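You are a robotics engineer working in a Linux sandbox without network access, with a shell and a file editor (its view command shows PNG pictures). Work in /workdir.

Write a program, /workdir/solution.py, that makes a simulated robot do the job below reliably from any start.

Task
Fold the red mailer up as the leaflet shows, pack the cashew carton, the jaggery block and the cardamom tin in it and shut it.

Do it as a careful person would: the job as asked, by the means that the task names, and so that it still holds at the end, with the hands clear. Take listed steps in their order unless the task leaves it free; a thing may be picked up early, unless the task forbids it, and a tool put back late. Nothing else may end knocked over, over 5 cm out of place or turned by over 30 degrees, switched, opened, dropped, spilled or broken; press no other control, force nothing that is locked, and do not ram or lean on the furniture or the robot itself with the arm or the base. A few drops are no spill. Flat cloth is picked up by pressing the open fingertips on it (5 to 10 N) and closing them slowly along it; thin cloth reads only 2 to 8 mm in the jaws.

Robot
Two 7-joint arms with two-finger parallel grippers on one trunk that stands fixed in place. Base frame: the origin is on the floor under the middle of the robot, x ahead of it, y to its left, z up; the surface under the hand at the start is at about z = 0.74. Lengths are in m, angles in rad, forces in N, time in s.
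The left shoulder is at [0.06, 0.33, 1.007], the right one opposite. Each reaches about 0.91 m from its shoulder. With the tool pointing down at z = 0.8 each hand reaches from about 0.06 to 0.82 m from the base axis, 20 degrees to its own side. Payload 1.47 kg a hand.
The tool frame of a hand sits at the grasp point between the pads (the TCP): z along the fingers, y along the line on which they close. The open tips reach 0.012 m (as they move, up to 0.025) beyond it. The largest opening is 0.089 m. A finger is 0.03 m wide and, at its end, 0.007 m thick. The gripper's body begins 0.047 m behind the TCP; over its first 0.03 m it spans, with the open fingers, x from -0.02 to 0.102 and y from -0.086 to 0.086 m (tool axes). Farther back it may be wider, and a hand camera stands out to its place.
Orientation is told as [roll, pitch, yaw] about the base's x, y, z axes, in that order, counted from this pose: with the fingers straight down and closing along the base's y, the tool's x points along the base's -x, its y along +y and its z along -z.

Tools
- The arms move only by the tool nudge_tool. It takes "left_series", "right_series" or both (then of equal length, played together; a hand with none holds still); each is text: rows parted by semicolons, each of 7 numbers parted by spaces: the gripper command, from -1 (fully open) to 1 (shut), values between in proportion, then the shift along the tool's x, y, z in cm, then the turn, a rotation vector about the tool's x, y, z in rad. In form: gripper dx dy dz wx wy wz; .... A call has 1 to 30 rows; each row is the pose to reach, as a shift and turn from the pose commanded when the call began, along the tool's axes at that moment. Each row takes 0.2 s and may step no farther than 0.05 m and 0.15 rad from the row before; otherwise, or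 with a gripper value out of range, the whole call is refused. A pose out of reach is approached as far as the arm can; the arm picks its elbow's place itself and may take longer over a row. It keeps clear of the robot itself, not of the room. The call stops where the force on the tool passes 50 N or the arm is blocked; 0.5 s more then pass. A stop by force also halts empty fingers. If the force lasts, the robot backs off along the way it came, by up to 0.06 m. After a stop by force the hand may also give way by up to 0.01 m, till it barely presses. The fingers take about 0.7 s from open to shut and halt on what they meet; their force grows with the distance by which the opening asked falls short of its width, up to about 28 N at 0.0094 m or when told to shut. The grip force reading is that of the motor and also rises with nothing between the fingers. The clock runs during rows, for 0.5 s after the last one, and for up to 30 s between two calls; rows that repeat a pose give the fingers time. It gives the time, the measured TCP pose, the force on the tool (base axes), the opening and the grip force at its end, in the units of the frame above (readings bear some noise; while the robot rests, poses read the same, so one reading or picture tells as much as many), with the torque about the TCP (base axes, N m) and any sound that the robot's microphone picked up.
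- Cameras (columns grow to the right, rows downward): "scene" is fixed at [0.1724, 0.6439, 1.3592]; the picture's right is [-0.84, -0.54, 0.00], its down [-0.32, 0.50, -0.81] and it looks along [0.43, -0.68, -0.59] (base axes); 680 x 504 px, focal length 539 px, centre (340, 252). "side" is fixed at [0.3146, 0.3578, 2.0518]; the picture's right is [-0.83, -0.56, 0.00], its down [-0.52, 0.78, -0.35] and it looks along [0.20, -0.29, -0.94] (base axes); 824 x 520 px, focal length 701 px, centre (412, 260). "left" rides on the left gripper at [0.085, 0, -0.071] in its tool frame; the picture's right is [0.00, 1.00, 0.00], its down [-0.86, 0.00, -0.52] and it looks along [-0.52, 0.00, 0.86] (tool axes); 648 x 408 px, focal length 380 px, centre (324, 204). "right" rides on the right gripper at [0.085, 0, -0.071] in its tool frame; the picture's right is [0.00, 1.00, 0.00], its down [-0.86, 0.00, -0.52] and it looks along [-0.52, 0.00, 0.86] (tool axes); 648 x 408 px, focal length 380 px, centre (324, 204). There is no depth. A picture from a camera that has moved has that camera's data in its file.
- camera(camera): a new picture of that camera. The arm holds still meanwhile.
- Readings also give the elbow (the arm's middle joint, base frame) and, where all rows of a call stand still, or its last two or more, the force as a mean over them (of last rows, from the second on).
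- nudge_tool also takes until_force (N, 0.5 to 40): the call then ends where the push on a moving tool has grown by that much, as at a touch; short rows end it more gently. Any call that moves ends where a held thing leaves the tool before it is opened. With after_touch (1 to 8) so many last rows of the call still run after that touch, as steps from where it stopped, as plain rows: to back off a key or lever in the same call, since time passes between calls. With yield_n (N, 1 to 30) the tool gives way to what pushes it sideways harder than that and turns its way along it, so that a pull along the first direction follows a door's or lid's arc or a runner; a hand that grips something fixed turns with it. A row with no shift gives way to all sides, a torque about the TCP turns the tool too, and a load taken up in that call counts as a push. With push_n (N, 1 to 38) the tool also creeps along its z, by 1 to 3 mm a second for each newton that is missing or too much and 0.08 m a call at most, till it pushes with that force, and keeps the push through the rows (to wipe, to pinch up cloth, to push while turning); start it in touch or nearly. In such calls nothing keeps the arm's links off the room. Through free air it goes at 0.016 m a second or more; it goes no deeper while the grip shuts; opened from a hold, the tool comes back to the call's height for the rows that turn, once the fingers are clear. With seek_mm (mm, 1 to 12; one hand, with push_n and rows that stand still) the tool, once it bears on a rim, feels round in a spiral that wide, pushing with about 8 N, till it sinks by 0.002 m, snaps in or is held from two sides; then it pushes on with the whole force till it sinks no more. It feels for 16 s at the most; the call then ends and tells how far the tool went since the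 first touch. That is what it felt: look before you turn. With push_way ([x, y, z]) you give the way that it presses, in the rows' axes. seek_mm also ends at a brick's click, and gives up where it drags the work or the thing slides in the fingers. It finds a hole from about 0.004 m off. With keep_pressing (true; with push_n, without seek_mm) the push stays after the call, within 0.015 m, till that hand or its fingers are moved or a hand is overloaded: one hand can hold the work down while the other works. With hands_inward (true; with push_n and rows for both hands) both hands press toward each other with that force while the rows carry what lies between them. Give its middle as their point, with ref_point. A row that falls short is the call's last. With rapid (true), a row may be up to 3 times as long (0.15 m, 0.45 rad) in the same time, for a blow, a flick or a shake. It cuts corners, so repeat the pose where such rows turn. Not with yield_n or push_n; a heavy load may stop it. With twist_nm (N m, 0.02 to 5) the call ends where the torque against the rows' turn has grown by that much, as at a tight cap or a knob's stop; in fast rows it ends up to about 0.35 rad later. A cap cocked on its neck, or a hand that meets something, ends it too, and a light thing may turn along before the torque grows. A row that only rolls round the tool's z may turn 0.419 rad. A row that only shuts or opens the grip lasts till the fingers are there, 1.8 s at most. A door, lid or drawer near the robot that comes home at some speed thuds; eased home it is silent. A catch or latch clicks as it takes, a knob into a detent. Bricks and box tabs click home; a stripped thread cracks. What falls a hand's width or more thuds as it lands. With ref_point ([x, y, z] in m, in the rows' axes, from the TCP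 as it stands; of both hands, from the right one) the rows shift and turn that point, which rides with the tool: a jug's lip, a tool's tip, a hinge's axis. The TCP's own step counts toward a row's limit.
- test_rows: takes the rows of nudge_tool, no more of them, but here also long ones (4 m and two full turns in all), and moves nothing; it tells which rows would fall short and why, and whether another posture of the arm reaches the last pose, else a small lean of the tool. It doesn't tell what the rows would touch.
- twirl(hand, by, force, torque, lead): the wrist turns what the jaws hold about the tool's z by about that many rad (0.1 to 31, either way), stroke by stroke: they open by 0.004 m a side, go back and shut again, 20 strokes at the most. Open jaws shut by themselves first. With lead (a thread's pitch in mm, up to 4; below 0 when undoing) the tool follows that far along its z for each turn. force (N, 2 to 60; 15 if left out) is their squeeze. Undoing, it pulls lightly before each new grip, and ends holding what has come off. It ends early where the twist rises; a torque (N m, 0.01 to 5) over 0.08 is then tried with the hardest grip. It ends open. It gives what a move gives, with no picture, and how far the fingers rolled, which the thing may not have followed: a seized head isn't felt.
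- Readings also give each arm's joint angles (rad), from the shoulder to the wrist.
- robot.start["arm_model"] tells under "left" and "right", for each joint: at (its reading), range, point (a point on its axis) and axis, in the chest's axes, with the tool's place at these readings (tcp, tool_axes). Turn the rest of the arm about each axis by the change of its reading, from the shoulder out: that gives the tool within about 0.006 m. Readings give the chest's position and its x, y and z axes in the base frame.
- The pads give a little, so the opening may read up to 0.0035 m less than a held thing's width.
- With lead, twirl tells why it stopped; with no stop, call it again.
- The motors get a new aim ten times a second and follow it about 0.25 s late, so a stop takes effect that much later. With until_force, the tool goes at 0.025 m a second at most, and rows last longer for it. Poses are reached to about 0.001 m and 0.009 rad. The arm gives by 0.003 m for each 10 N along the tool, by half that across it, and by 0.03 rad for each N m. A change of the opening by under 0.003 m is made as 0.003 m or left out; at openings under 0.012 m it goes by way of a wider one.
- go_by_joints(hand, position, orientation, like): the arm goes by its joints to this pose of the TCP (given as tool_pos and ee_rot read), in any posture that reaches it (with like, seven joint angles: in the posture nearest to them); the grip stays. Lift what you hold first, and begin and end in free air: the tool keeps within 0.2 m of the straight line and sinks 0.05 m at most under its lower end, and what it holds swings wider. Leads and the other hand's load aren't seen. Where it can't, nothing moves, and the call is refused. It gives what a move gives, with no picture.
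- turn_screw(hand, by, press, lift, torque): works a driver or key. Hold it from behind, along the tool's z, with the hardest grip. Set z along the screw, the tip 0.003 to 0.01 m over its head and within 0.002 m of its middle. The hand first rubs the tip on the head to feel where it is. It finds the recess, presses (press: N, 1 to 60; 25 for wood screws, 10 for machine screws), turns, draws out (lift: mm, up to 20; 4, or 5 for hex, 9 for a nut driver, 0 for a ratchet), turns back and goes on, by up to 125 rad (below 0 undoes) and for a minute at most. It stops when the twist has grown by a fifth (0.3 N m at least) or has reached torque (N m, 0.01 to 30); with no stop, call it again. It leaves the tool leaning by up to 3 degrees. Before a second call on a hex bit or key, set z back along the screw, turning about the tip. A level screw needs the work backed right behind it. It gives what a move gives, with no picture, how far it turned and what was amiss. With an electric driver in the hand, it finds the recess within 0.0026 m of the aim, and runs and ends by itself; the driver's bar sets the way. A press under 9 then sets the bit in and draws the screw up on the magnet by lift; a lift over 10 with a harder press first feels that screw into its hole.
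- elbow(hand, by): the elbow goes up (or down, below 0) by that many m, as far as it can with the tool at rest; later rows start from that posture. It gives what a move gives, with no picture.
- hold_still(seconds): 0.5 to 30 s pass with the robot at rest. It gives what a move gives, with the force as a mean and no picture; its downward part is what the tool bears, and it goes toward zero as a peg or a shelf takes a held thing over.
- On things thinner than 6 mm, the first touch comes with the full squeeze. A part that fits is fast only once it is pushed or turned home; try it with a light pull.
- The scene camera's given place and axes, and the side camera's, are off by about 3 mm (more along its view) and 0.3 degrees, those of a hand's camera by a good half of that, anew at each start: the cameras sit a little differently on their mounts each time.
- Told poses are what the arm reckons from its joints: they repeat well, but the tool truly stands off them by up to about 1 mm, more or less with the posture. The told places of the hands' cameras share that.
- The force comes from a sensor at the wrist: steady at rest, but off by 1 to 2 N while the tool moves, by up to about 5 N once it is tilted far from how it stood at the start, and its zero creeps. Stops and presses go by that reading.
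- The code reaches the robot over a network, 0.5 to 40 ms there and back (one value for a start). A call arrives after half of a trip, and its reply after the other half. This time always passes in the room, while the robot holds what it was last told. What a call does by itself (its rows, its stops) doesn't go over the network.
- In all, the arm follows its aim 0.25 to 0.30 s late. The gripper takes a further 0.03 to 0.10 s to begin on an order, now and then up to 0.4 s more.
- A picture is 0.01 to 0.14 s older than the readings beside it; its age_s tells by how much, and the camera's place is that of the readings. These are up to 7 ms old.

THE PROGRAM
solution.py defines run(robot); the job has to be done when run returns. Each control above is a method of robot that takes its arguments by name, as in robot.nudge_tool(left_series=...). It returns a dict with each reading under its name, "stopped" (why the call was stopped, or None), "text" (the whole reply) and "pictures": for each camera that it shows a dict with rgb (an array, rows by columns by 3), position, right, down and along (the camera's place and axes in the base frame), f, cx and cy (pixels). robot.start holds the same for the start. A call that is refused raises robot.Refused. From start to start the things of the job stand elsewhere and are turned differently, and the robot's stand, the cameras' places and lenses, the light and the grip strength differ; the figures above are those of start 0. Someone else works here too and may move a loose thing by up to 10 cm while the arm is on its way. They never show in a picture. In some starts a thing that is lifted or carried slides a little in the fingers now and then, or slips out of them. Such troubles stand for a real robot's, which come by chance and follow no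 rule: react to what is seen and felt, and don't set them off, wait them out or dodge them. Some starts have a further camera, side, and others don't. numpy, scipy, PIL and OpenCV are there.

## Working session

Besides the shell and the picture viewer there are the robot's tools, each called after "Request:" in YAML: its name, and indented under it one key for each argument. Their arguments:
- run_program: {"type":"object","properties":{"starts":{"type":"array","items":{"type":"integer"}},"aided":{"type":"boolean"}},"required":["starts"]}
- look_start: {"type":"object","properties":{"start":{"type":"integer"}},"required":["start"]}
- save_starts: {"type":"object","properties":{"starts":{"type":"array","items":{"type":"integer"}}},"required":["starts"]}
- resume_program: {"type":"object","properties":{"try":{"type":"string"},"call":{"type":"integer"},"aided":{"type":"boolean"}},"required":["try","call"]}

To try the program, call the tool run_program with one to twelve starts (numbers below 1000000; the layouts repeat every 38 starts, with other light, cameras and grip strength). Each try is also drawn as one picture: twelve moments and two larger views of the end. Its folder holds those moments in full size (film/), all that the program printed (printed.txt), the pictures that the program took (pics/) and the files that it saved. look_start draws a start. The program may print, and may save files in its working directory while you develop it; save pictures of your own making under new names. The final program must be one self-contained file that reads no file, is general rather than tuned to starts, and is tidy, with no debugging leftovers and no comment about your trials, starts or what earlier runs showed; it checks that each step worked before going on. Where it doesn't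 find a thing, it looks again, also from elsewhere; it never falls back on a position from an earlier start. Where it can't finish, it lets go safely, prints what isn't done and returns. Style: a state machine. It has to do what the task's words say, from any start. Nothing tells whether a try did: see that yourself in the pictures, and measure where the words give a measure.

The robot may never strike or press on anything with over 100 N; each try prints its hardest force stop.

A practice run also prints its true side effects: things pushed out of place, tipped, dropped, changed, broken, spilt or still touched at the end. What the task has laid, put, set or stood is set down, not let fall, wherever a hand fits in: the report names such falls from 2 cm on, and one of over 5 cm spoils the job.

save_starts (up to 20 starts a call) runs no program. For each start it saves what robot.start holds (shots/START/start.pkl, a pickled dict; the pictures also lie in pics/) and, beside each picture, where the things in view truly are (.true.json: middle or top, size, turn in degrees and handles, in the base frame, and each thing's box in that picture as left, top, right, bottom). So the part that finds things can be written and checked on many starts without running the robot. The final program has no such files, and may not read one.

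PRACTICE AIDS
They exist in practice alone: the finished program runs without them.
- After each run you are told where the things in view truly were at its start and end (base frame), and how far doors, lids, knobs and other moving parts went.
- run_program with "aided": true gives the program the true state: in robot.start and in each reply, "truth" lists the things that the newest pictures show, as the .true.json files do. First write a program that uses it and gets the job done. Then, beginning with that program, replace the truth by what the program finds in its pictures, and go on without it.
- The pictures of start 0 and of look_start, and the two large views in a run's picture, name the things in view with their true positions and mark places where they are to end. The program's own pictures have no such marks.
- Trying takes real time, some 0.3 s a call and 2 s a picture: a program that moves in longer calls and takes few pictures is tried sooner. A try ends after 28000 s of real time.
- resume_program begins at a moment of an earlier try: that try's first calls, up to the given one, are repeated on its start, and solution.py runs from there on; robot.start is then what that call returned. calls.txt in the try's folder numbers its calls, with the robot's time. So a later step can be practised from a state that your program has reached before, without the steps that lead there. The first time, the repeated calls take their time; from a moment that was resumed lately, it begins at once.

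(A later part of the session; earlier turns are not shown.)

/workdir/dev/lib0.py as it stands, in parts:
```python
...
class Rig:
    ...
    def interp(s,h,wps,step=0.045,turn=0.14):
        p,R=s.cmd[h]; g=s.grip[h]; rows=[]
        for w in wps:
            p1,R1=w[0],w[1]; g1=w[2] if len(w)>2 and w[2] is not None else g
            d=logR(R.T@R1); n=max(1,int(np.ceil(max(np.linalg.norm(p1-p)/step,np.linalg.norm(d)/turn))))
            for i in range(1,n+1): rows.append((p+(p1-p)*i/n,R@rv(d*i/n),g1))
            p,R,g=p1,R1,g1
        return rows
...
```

View /tmp/a.png

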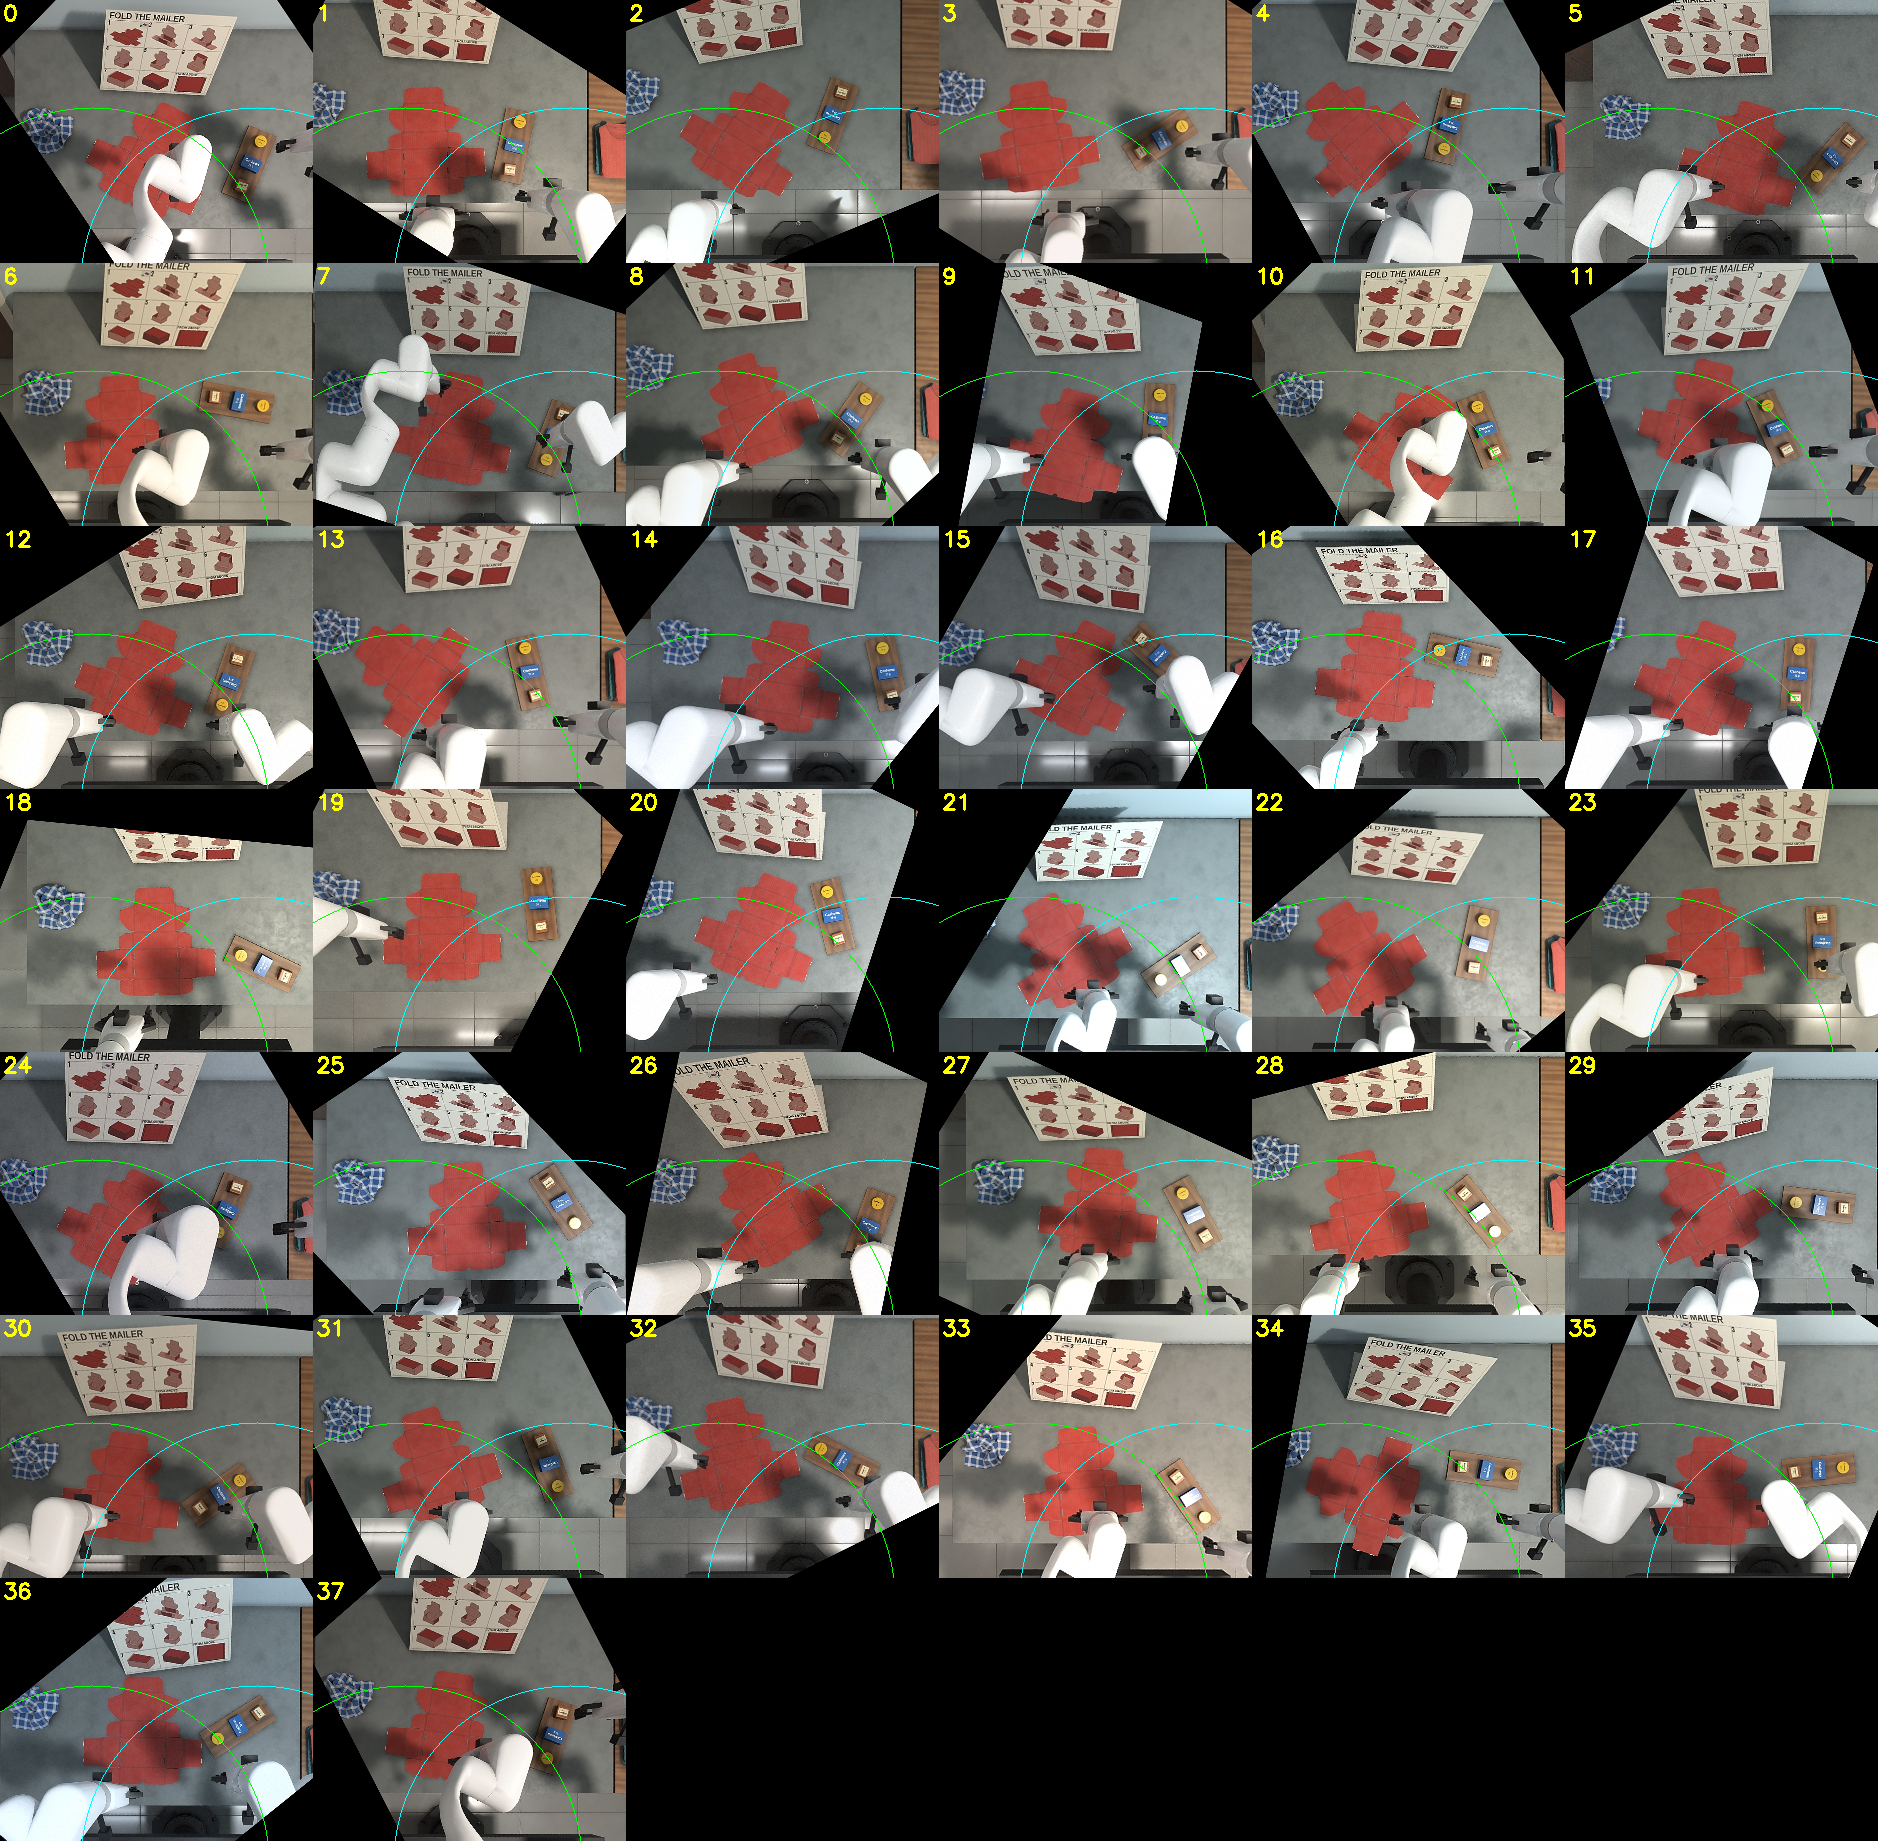

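```bash
cd /workdir; for r in 025 026 027 028; do grep -A22 "def run" runs/${r}_start36/solution.py | cut -c1-300; done; cat runs/028_start36/printed.txt | cut -c1-200; cat runs/024_start36/printed.txt | cut -c1-150
```

```text
def run(robot):
    M,L,R=setup(robot)
    L.gap=30; L.tcp-=L.frame()@L.give(L.force())
    L.let_up(90); L.move(pose(220,0,130,270),pose(240,0,130,90))
    hold_base(R,28); M.look()
    strip(M,L); M.look('scene','side'); say('end')
def run(robot):
    M,L,R=setup(robot)
    R.gap=30; R.tcp-=R.frame()@R.give(R.force())
    L.move(pose(200,0,100,90),pose(225,-8,95,15,0,-5,65)); say('ready',L,q=True)
    L.move(over(100)); say('100',L,q=True)
    b0=100
    for b in (130,160,180,195,215,235,250,260,270):
        L.move(*[over(x) for x in np.linspace(b0,b,5)[1:]]); say(str(b),L); b0=b
        if b in (215,270): SPY.camera(camera='left')
    p=L.aim(); p[6]=0; L.move(p,p,p); say('shut',L)
    p[6]=40; L.move(p,p); say('open',L)
    L.shift(0,0,120); SPY.camera(camera='left'); SPY.camera(camera='right'); say('end')
def run(robot):
    M,L,R=setup(robot)
    R.gap=30; R.tcp-=R.frame()@R.give(R.force())
    L.move(pose(200,0,100,90),pose(235,-8,95,15,0,-5,65)); say('ready',L,q=True)
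    draw(R); SPY.camera(camera='right'); M.look('scene','side')
    L.move(over(100)); say('100',L,q=True)
    b0=100
    for b in (130,160,180,195,215,235,250,260,270):
        L.move(*[over(x) for x in np.linspace(b0,b,5)[1:]]); say(str(b),L); b0=b
    p=L.aim(); p[6]=0; L.move(p,p,p); say('shut',L); SPY.camera(camera='left')
    p[6]=40; L.move(p,p); say('open',L)
    L.shift(0,0,120); SPY.camera(camera='left'); SPY.camera(camera='right'); say('end'); R.let_up(60); M.look('scene','side'); say('end')
def run(robot):
    M,L,R=setup(robot)
    R.gap=48; R.tcp-=R.frame()@R.give(R.force()); L.gap=65
    p=R.aim(); R.move(p,p,p,p,push=-7*UP,keep_pressing=True); say('pressed',R)
    L.move(pose(235,-8,70,15,0,-5,65),pose(170,-8,85,5,0,-5,65),over(100)); say('100',L,R,q=True)
    b0=100
    for b in (130,160,180,200,215,235,250,260,270):
        L.move(*[over(x) for x in np.linspace(b0,b,5)[1:]]); say(str(b),L,R); b0=b
        if b==200:
            p=R.aim()+pose(0,0,-6,gap=-22); R.move(p,step=1); R.move(p,p,p,p,push=-9*UP,keep_pressing=True); say('pressed',L,R)
    p=L.aim(); p[6]=0; L.move(p,p,p); say('shut',L); SPY.camera(camera='left')
    p[6]=40; L.move(p,p); say('open',L)
    L.shift(0,0,120); SPY.camera(camera='left'); SPY.camera(camera='right'); say('end'); R.let_up(60); M.look('scene','side'); say('end')
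[142] pressed r[88.7 2.9 64.6] F[0.3 0.8 7.4] w47.7 m[0 0]+0 F=87 B=81 rfe=89 rbe=86 lT=22 L=5 lO=37
[143] 100 l[128. -8.2 104.1] F[0.7 0.3 0.1] w64.8 q[0.2 -0. -0.1 2.4 -0. 0.7 -2.9] r[88.9 2.7 64.7] F[1. 0.9 7.4] w47.7 q[1.3 0.6 -0.7 1.8 0.5 0.9 2.] m[0 0]+0 lfe=89 lbe=88 lO=83 lT=30 lI=4
[144] 130 l[111.8 -8.6 102.1] F[0.7 0.4 0.3] w70.5 r[88.8 2.6 64.6] F[1.2 0.9 7.7] w47.7 m[0 0]+0 lO=90 lT=33
[145] 160 l[97. -8.1 90.3] F[0.6 0. 2.8] w73.9 r[88.8 2.6 64.6] F[1.4 0.1 7.7] w47.7 m[0 0]+0 lbe=91 lT=48 lI=13
[146] 180 l[86.8 -8.2 76.8] F[0.8 1.6 2.7] w74.5 r[88.7 2.3 64.5] F[1.4 0.1 7.6] w47.7 m[0 0]+0 lT=64 lI=16
[147] 200 l[78.5 -8.1 60.] F[0.3 1.2 3.1] w69.5 r[88.4 1.9 64.5] F[1.3 -0.3 7.5] w47.7 m[0 0]+0 lbe=93 lT=73 lI=27
[149] pressed l[79.2 -8.5 59.2] F[0.4 0. 1.5] w68.0 r[88. 2.1 60.5] F[0.5 -0.5 9.1] w24.3 m[0 0]+0 lbe=90 lT=87 lI=20 B=87
[150] 215 l[72.8 -8.5 47.2] F[-0. 0.5 2.1] w50.3 r[88.2 2.8 60.3] F[0.3 0.2 8.4] w26.8 m[0 0]+0 lT=96 lI=26
[151] 235 l[76.5 -8.6 33.5] F[-1.3 0.7 1.9] w37.2 r[88. 2.4 59.9] F[0.3 -0.2 8.4] w24.9 m[0 0]+0 lI=44
[153] 250 l[82.2 -8.3 26.1] F[0.5 -0.9 2.1] w25.3 r[88. 2.4 59.8] F[0.3 0.1 8.3] w24.9 m[0 0]+0 lT=99 lI=61
[154] 260 l[83.5 -7.6 26.] F[-1.7 -3.4 6.8] w23.2 r[88. 2.2 59.8] F[0.3 -0.1 8.1] w24.9 m[0 0]-0 lT=96 lI=66
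[155] 270 l[84.3 -7.4 26.] F[-6.2 -2.3 9.] w22.0 r[88. 2.2 59.8] F[0.2 -0.3 8.1] w24.9 m[0 1]-0 lT=91 lI=74
[156] shut l[84.4 -7.4 26.2] F[-6.2 -2.6 9.2] w21.7 m[0 1]-0
[158] open l[89.5 -8.1 21.2] F[-1.1 -0.5 0.4] w39.5 m[0 1]-0
[161] end m[-1 1]-1 lT=57 lI=41 L=-3 lO=51
[165] end m[0 0]+0 lbe=85 L=6 B=71 F=82
[12] edge l[-49.5 -141.8 0.2] F[1.1 -12.2 6.1] m[0 0]+0
[13] pried 50 l[-49.4 -118.7 52.1] F[1.1 -7. 2.8] m[0 0]+0 F=48
[14] free m[0 0]+0 F=19
[16] folded l[54.9 -32.5 40.3] F[1.5 -4.3 4.7] m[0 1]-0 F=137 lfe=-4 rfe=-4
[18] back l[55. -109.8 44.] F[0. 0.1 -0.2] m[0 1]-0 F=81 lfe=-1 rfe=-1
[30] above l[108.8 248.9 50.5] F[0.4 -0. -0.1] q[0.3 1.1 -0.4 0.9 0.4 1.2 1.9] m[0 0]+0
[35] edge l[107.2 232.7 0.1] F[-0.2 7. 1.4] m[0 0]+0
[37] pried 42 l[106.8 186.6 107.6] F[-0.2 -0.1 -0.1] m[0 -1]+0 B=6
[38] free m[0 -1]+0
[43] edge l[108.9 238.2 0.2] F[0.1 8.2 0.6] m[0 -1]+1
[45] pried 42 l[109.2 190.6 104.1] F[0.8 3.5 0.8] m[0 -1]+1 B=36 L=11 lW=8
[46] 80 l[109.8 90.6 160.7] F[1.1 1.4 0.1] m[0 -1]+0 B=75 L=8
[56] 147 l[106.1 -60.9 82.8] F[0.6 -0.3 0.9] m[0 -6]+1 L=32 B=127
[57] dwelt l[105.8 -60.3 83.1] F[0.4 -0.1 1.1] m[0 -6]+1
[58] back l[105. 169.7 115.7] F[0.4 -0.1 0.4] m[0 -6]+1 L=18 lW=2 B=73
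[66] hold r[25.5 -3. 9.1] F[0.4 -0.3 18.] w30.4 q[1. 0.6 -0.3 1.9 0.9 0.6 -1.6] m[0 -6]+1
[68] 158 l[67.3 41.1 21.9] F[0.5 -1.3 1.2] q[0.2 0.3 -0. 2.4 1.5 0.5 0.4] m[0 0]+0 B=68 lbe=146
[70] out m[0 0]+0 lbe=85
[71] 158 l[66.8 -40.2 21.9] F[1.1 0.5 1.5] q[0.1 0.2 -0. 2.5 1. 0.7 0.8] m[0 0]+0 F=75 lfe=153
[73] out m[0 0]+0 lfe=88
[81] hold l[25.7 -3.4 8.3] F[-2.4 -0.9 28.9] w31.5 q[0.2 0.3 0.1 2.3 0.8 0.5 1.2] m[0 0]+0
[83] 158 r[68.2 40.1 20.2] F[0.9 0.2 0.6] q[1.1 0.6 -0.4 2. 1.7 0.4 0.8] m[0 0]+0 B=71 rbe=147
[85] out m[0 0]+0 rbe=84
[86] 158 r[67.6 -40. 20.3] F[0.7 1.4 0.9] q[1.1 0.5 -0.5 2.1 1.3 0.6 1.1] m[0 0]+0 rfe=153
[88] out m[0 0]+0 rfe=88
[94] edge r[235.3 -0.6 8.3] F[0.1 1. 0.1] m[0 0]+0
[96] pried 45 r[82.3 -1.3 108.5] F[0.3 0.7 0.6] m[0 0]+0
[97] free m[0 0]+0
[102] edge r[235.6 0.4 8.6] F[0.3 0.8 0.1] m[0 0]+0
[104] pried 45 r[90. -0.2 104.] F[0.5 0.6 0.1] m[0 0]+0
[105] free m[0 0]+0
[110] edge r[235.4 0.6 8.6] F[0.1 0.9 0.1] m[0 0]+0
[112] pried 45 r[90.8 0.2 103.5] F[-0.1 1. 0.] m[0 0]-0
[113] free m[0 0]-0
[118] edge r[235.4 0.1 8.3] F[0.3 0.7 0.4] m[0 0]-0
[120] pried 45 r[91. 0.1 104.6] F[0.5 0.8 0.] m[0 0]-0
[121] free m[0 0]-0
[122] 97 r[33.3 0.1 146.4] F[-0.4 1.1 0.3] m[0 0]-0
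[124] back r[166.3 -0. 87.] F[0.2 0.8 0.1] m[0 0]-0
[127] end m[0 0]+0
```

```bash
cd /workdir; cat runs/*/printed.txt | grep -E "!!|STOP" | sed -E 's/[0-9]+(\.[0-9]+)?/N/g' | cut -c1-330 | sort | uniq -c | sort -rn | head -20; grep -A8 "def draw" runs/027_start36/solution.py | cut -c1-250; python3 - <<'E'
import pickle,numpy as np
for s in range(0,38,3):
    d=pickle.load(open(f'/workdir/shots/{s}/start.pkl','rb')); print(s,d['left_tool_pos'],d['left_ee_rot'],np.round(d['left_joint angles'],1),d['right_tool_pos'],d['right_ee_rot'][2],np.round(d['right_joint angles'],1))
print(d.keys(), d['pictures']['left'].keys())
E
```

```text
     42   !! N ["left joints allow a turn about the tool's z of: [N, -N]"]
     27    !! ['stops so far: N, the hardest at N N']
     17    !! ["right joints allow a turn about the tool's z of: [N, -N]"]
      5   !! N ["right joints allow a turn about the tool's z of: [N, -N]"]
      5    !! ["right joints allow a turn about the tool's z of: [N, -N]", "stopped in row N (right hand): the force on the tool changed by as much as was asked; the commanded pose now lies on the row's line, as far along as the tool got"]
      3   !! N ['stopped in row N (right hand): the held thing left the tool; the commanded pose is now the measured one']
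      3   !! N ['left hand out of reach, approached as far as the arm can: row N (row N: the arm would meet the other arm; short by N m and N rad)']
      2   !! N ['stopped in row N (left hand): the force on the tool passed its limit at N N (the readings are from after the stop); the commanded pose is now the measured one']
      2    !! ['stops so far: N, the hardest at N N', "stopped in row N (right hand): the force on the tool changed by as much as was asked; the commanded pose now lies on the row's line, as far along as the tool got"]
      2    !! ["left joints allow a turn about the tool's z of: [N, -N]", "right joints allow a turn about the tool's z of: [N, -N]"]
      1   !! N ['left hand out of reach, approached as far as the arm can: row N (row N: joint N at its end (N is at the shoulder); short by N m and N rad)']
      1   !! N ['heard: click, click']
      1   !! N ['heard: click, click', 'stopped in row N (left hand): the held thing left the tool; the commanded pose is now the measured one']
      1    !! ['stops so far: N, the hardest at N N', 'stopped in row N (left hand): the force on the tool passed its limit at N N (the readings are from after the stop); the commanded pose is now the measured one']
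      1    !! ['stopped in row N (left hand): the held thing left the tool; the commanded pose is now the measured one']
def draw(R):
    R.let_up(80); R.move(pose(90,0,90,270,0,0,72)); R.settle(); R.move(pose(90,0,76,270,0,0,72))
    R.touch(12,3); say('ears',R)
    p=R.aim(); R.move(p,p,p,p,push=-10*UP,keep_pressing=True); say('pressed',R)
    p=R.aim()
    for g,dz in ((60,-1.7),(48,-4),(36,-7),(26,-10)):
        R.move(p+pose(0,0,dz,gap=g-72),step=1); say(f'g{g}',R)
    p=R.aim(); R.move(p,p,p,p,push=-12*UP,keep_pressing=True); say('pressed',R)
def run(robot):
0 [0.481, 0.1072, 1.0251] [0.0, 0.0, 0.0] [ 0.4 -0.   0.1  1.9  0.   1.3 -2.7] [0.5566, -0.3131, 0.9901] -0.002 [ 1.9 -0.7 -1.5  1.8 -0.7  1.4 -2.6]
3 [0.4217, 0.1912, 1.0823] [0.002, 0.002, 0.002] [ 0.7 -0.3 -0.2  2.  -0.1  1.4 -2.7] [0.5937, -0.2476, 0.973] 0.002 [-0.9  0.7  1.4  1.7 -0.7  1.4 -2.5]
6 [0.4424, 0.1356, 0.9931] [0.0, -0.002, 0.0] [ 0.7 -0.2 -0.2  2.1 -0.   1.2 -2.6] [0.4444, -0.2367, 0.9916] 0.0 [ 1.5 -0.6 -1.1  2.2 -0.6  1.3 -2.4]
9 [0.4213, 0.1907, 1.0599] [0.0, 0.002, 0.0] [ 0.7 -0.3 -0.3  2.1 -0.1  1.4 -2.7] [0.4312, -0.1683, 1.0353] 0.0 [ 1.4 -0.4 -0.9  2.1 -0.3  1.3 -2.4]
12 [0.423, 0.1879, 1.0657] [0.0, 0.0, 0.002] [ 0.7 -0.3 -0.3  2.1 -0.1  1.4 -2.7] [0.4116, -0.2103, 1.0224] 0.0 [ 1.4 -0.6 -0.8  2.2 -0.4  1.4 -2.4]
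15 [0.4914, 0.2087, 0.9742] [0.002, 0.0, 0.0] [ 1.7 -0.4 -1.3  2.1 -0.4  1.2 -2.5] [0.5136, -0.2069, 0.9891] 0.0 [-1.2  0.5  1.7  2.  -0.5  1.3 -2.5]
18 [0.4505, 0.1047, 0.977] [0.002, -0.003, -0.004] [ 0.5 -0.1  0.   2.1  0.   1.1 -2.6] [0.3836, -0.258, 1.0735] 0.003 [ 1.3 -0.8 -0.7  2.2 -0.5  1.6 -2.4]
21 [0.4448, 0.1279, 0.9777] [0.0, 0.0, 0.0] [ 0.7 -0.1 -0.2  2.1 -0.   1.1 -2.6] [0.4172, -0.2013, 1.057] 0.0 [ 1.4 -0.6 -0.8  2.1 -0.4  1.4 -2.4]
24 [0.4186, 0.1978, 1.0753] [-0.002, -0.002, 0.002] [ 0.7 -0.3 -0.3  2.1 -0.1  1.4 -2.7] [0.4509, -0.1961, 1.0728] 0.0 [ 1.8 -0.7 -1.1  1.9 -0.6  1.6 -2.3]
27 [0.4596, 0.0538, 0.9846] [0.0, -0.002, 0.002] [ 0.5  0.   0.1  1.9 -0.   1.2 -2.5] [0.3841, -0.259, 1.0838] -0.002 [ 1.3 -0.8 -0.7  2.1 -0.5  1.6 -2.4]
30 [0.3985, 0.2347, 1.0355] [-0.002, -0.001, 0.0] [ 0.6 -0.5 -0.3  2.3 -0.1  1.3 -2.7] [0.42, -0.1946, 1.0227] 0.002 [ 1.4 -0.5 -0.9  2.2 -0.4  1.3 -2.4]
33 [0.4516, 0.1, 0.9769] [0.0, 0.0, 0.0] [ 0.5 -0.1  0.1  2.1  0.   1.1 -2.6] [0.3928, -0.2446, 1.0741] 0.0 [ 1.3 -0.7 -0.7  2.1 -0.5  1.6 -2.4]
36 [0.3709, 0.1264, 1.0713] [0.0, 0.0, 0.0] [ 1.1 -0.4 -0.4  2.1 -0.2  1.4 -2.4] [0.4098, -0.2147, 1.0739] 0.0 [ 1.4 -0.6 -0.8  2.1 -0.4  1.5 -2.4]
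dict_keys(['stopped', 'text', 'time_s', 'left_tool_pos', 'left_ee_rot', 'left_wrist_force', 'left_torque', 'left_gripper_width', 'left_grasp_force', 'left_joint angles', 'left_elbow', 'right_tool_pos', 'right_ee_rot', 'right_wrist_force', 'right_torque', 'right_gripper_width', 'right_grasp_force', 'right_joint angles', 'right_elbow', 'chest position', 'chest axes', 'pictures', 'arm_model']) dict_keys(['position', 'right', 'down', 'along', 'f', 'cx', 'cy', 'age_s', 'rgb'])
```

```bash
cd /workdir; cp dev/aid.py dev/old_aid.py; cat > src/c_hand.py <<'E'


# ---------------------------------------------------------------- the hands

def overhang(gap):
    """How far the fingertips reach beyond the TCP."""
    return np.interp(gap, [0, 22, 33, 45, 56, 67, 78, 89], [24.5, 24.9, 24.4, 23.5, 21.8, 19.4, 16.3, 12.3])


def pose(x=0.0, y=0.0, z=0.0, roll=0.0, out=0.0, away=0.0, gap=0.0):
    """A hand's pose: the middle of its fingertips, its roll, its lean and its opening.

    At roll 0 the camera is on the robot's side, at 90 toward the other hand, at 180 on
    the far side and at 270 on the outside. The wrist leans by `out` and `away`.
    """
    return vec(x, y, z, roll, out, away, gap)


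def opened(p, gap):
    return pose(*p[:6], gap)


def attitude(p):
    """The directions of a right hand's camera, closing line and fingers, as columns."""
    return turned(-p[5], p[4]) @ turned(z=-90 - p[3]) @ np.diag([1, -1, -1])


def drawn_back(p, distance):
    return p + pose(*-distance * attitude(p)[:, 2])


def dip(p):
    """How far the lowest corner of the fingertips lies under their middle."""
    return np.abs(attitude(p)[2, :2]) @ vec(PAD_WIDTH / 2, p[6] / 2 + PAD_THICKNESS)


class Hand:
    """One arm, moved in the mailer's frame, mirrored so that +x is always its own side."""

    def __init__(self, robot, name, mailer, readings):
        self.robot, self.name, self.mailer, self.readings = robot, name, mailer, readings
        self.sign = 1 if name == 'right' else -1
        self.shoulder = to_bench(SHOULDER * vec(1, -self.sign, 1))
        self.settle()
        self.gap = self.opening()
        self.pressing = self.pinching = self.loaded = False
        self.clicks = 0

    def measured(self):
        axes = Rotation.from_euler('xyz', self.readings[self.name + '_ee_rot']).as_matrix()
        return to_bench(self.readings[self.name + '_tool_pos']), BENCH @ axes @ TOOL_DOWN

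    def opening(self):
        return 1000 * self.readings[self.name + '_gripper_width']

    def frame(self):
        return turned(z=self.mailer.yaw) @ np.diag([self.sign, 1, 1])

    def local(self, point):
        return self.frame().T @ (point - self.mailer.origin)

    def force(self):
        return self.frame().T @ BENCH @ self.readings[self.name + '_wrist_force']

    def to_tool(self, p):
        axes = self.frame() @ attitude(p) @ np.diag([1, self.sign, 1])
        return self.mailer.origin + self.frame() @ p[:3] - axes[:, 2] * overhang(p[6]), axes

    def to_pose(self, tcp, axes, gap):
        camera, _, down = (self.frame().T @ axes).T
        lean = np.arctan2(np.hypot(*down[:2]), -down[2])
        out, away = np.degrees(-down[:2] / np.sinc(lean / np.pi))
        camera = turned(away, -out) @ camera
        roll = (-45 - np.degrees(np.arctan2(camera[1], camera[0]))) % 360 - 45
        roll += 360 * np.round((self.wound(axes) - self.sign * self.mailer.yaw - roll) / 360)
        return pose(*self.local(tcp + axes[:, 2] * overhang(gap)), roll, out, away, gap)

    def wound(self, axes):
        """Roughly the roll as the robot sees it, which the wrist allows from -45 to 315."""
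        x, y = (axes[:2, 0] + vec(-axes[1, 1], axes[0, 1])) * (self.sign, 1)
        return (-45 - np.degrees(np.arctan2(y, x))) % 360 - 45

    def aim(self):
        """The pose last commanded."""
        return self.to_pose(self.tcp, self.axes, self.gap)

    def here(self):
        """The pose last measured."""
        return self.to_pose(*self.measured(), self.gap)

    def settle(self):
        """Count further moves from the measured pose; for a hand that bears no load."""
        self.tcp, self.axes = self.measured()

    def reaches(self, p):
        tcp, axes = self.to_tool(p)
        return norm(tcp - WRIST * axes[:, 2] - self.shoulder) < REACH

    def leaned(self, p, way=(1, 0), most=30):
        """The pose p, leaning that way by as much more as the arm needs to reach it."""
        choices = [p + lean * pose(out=way[0], away=way[1]) for lean in range(most + 1)]
        return next(filter(self.reaches, choices), choices[-1])

    def rows(self, poses, step):
        rows, last = [], self.aim()
        for p in poses:
            change = p - last
            turn = np.degrees(Rotation.from_matrix(attitude(last).T @ attitude(last + change / 10)).magnitude()) * 10
            turn = max(turn, norm(change[3:6]))
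            count = int(max(norm(change[:3]) / step, turn / 7.8, abs(change[6]) / 30) * 0.999) + 1
            rows += [last + change * (i + 1) / count for i in range(count)]
            last = p
        return rows

    def series(self, rows):
        lines = []
        for row in rows:
            tcp, axes = self.to_tool(row)
            turn = Rotation.from_matrix(self.axes.T @ axes).as_rotvec()
            grip = np.clip(1 - 2 * row[6] / FULL_GAP, -1, 1)
            lines.append(' '.join(f'{v:.4f}' for v in (grip, *self.axes.T @ (tcp - self.tcp) / 10, *turn)))
        return '; '.join(lines)

    def move(self, *poses, **options):
        return drive({self: poses}, **options)

    def shift(self, x=0.0, y=0.0, z=0.0, **options):
        return self.move(self.aim() + pose(x, y, z), **options)

    def push(self, force, *poses):
        """Go through the poses while pushing with this force, and keep pushing afterwards."""
        way = self.axes.T @ self.frame() @ force
        self.move(*poses, push_n=float(norm(way)), push_way=(way / norm(way)).tolist(), keep_pressing=True)
        self.tcp = self.measured()[0] - self.frame() @ self.give(self.force())
        self.pressing = True

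    def give(self, force):
        """How far the command has to lead the tool for it to push with this force."""
        radial = self.frame().T @ (self.tcp - self.shoulder) * vec(1, 1, 0)
        radial /= norm(radial)
        return vec(0.64, 0.64, 0.5) * force + 0.27 * (radial * force[2] + UP * (radial @ force))

    def touch(self, depth, force=2.5):
        """Feel downward; tells whether something was met."""
        return self.shift(z=-depth, step=2.5, until_force=force)

    def wait(self, seconds):
        self.readings.update(self.robot.hold_still(seconds=seconds))

    def hold_down(self, p, force):
        """Press on the card that lies flat under p, and keep pressing."""
        self.move(pose(*p[:2], dip(p) + CARD + 4, *p[3:]), step=15)
        check(self.touch(12, 3) and self.here()[2] < dip(p) + CARD + 4, 'the hand does not rest on flat card')
        start, lead = self.aim(), pose(*self.give(-force * UP)[:2])
        self.push(-force * UP, *[start + lead * min(1, i / 6) for i in range(1, 9)])

    def let_up(self):
        self.move(self.here(), self.here() + pose(z=16), step=10)

    def pinch(self, p):
        """Take an upright wall between the fingers from above."""
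        self.move(opened(p, 40), p, p, p, step=15)
        self.pinching = True

    def release(self, distance=70):
        """Open a little and draw back along the fingers."""
        p = opened(self.aim(), min(self.opening() + 20, FULL_GAP))
        self.pinching = self.loaded = False
        self.move(p, p, drawn_back(p, distance), step=25)

    def carry(self, places):
        """Slide the mailer, which this hand pinches, through the places (x, y and yaw on the bench)."""
        grip, start, tools = self.aim(), self.mailer.place.copy(), []
        for place in places:
            self.mailer.place = place
            tools.append(self.to_tool(grip))
        self.mailer.place = start
        self.move(*[self.to_pose(*tool, 0) for tool in tools], step=15)
        self.mailer.place = places[-1]

    def rearrange(self, p):
        """Go to p by the joints, into the posture with the elbow up."""
        tcp, axes = self.to_tool(p)
        offset = tcp - self.shoulder
        bearing, far = np.arctan2(-offset[0], offset[1]), (norm(offset[:2]) - 420) / 250
        like = [bearing, 0.7 * far, 0, 2.1 - far, 0, 1.2, np.radians(self.wound(axes)) + bearing - np.pi]
        self.readings.update(self.robot.go_by_joints(
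            hand=self.name, position=(BENCH.T @ (tcp + TABLE_Z * UP) / 1000).tolist(),
            orientation=Rotation.from_matrix(BENCH.T @ axes @ TOOL_DOWN).as_euler('xyz').tolist(),
            like=np.clip(like, -3, 3).tolist()))
        self.tcp, self.axes = tcp, axes

    def untwist(self):
        """In free air: leave a posture in which the shoulder or the wrist is near its end."""
        joints = self.readings[self.name + '_joint angles']
        if abs(joints[2]) > 1.7 or abs(joints[4]) > 2.3:
            self.rearrange(self.aim())


def drive(paths, step=40.0, **options):
    """Lead each hand through its poses, all at once. Tells whether a touch (until_force) ended it."""
    rows = {hand: hand.rows(poses, step) for hand, poses in paths.items()}
    total = max(map(len, rows.values()))
    rows = {hand: path + path[-1:] * (total - len(path)) for hand, path in rows.items()}
    first, begin = next(iter(paths)), 0
    while begin < total:
        end = min(total, begin + 30)
        while any(norm((row - path[begin])[3:6]) > 140 for path in rows.values() for row in path[begin:end]):
            end -= 1
        reply = first.robot.nudge_tool(
            **{hand.name + '_series': hand.series(path[begin:end]) for hand, path in rows.items()}, **options)
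        first.readings.update(reply)
        stop = re.search(r'stopped in row (\d+).*', reply['text'])
        if stop:
            end = begin + int(stop[1])
        for hand, path in rows.items():
            (hand.tcp, hand.axes), hand.gap = hand.to_tool(path[end - 1]), path[end - 1][6]
            hand.clicks += ''.join(re.findall(r'heard:.*', reply['text'])).count('click')
            hand.pressing = False
            if reply['stopped']:
                hand.settle()
            elif hand.name + ' hand out of reach' in reply['text'] and 'push_n' not in options:
                short = norm(hand.here() - hand.aim())
                hand.settle()
                check(short < 10, f'the {hand.name} hand cannot get there')
        if reply['stopped']:
            if 'as much as was asked' in reply['text']:
                return True
            check('left the tool' in reply['text'], f'a move was stopped: {reply["stopped"]}')
            check(not first.loaded, 'what the hand held slipped out')
            end = max(end - 1, begin + 1)
        begin = end
    return False
E
cat > src/a_base.py <<'E'
"""Fold the red mailer as its leaflet shows, pack the three goods in it and shut it.

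Lengths are in mm, angles in degrees and forces in N. The bench frame has x to the robot's
right, y away from it and z up from the table. The mailer's frame sits in the middle of its
base, with y toward the lid.
"""
import re
from collections import Counter, namedtuple

import cv2
import numpy as np
from numpy.linalg import norm
from scipy.spatial.transform import Rotation

TABLE_Z = 740.0
BENCH = np.array([[0.0, -1, 0], [1, 0, 0], [0, 0, 1]])  # base axes -> bench axes
TOOL_DOWN = np.diag([-1.0, 1, -1])
UP = np.array([0.0, 0, 1])
SHOULDER = np.array([0.06, 0.33, 1.007])  # the left one, in the base frame
WRIST = 248.0  # how far behind the TCP the wrist lies
REACH = 700.0  # from shoulder to wrist
FULL_GAP = 89.0
PAD_WIDTH, PAD_THICKNESS = 30.0, 6.5
CARD = 2.7


class Failed(Exception):
    """A step did not have its effect."""


def check(condition, complaint):
    if not condition:
        raise Failed(complaint)


def vec(*values):
    return np.array(values, float)


def sin(degrees):
    return np.sin(np.radians(degrees))


def cos(degrees):
    return np.cos(np.radians(degrees))


def turned(x=0.0, y=0.0, z=0.0):
    """The matrix of a rotation vector in degrees."""
    return cv2.Rodrigues(np.radians(vec(x, y, z)))[0]


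def steps(start, end, most):
    """Evenly spaced values after start and up to end, at most `most` apart."""
    return np.linspace(start, end, int(np.max(np.abs(np.subtract(end, start))) / most * 0.999) + 2)[1:]


def to_bench(point):
    return BENCH @ (np.array(point) * 1000) - TABLE_Z * UP
E
```

```text
(no output)
```

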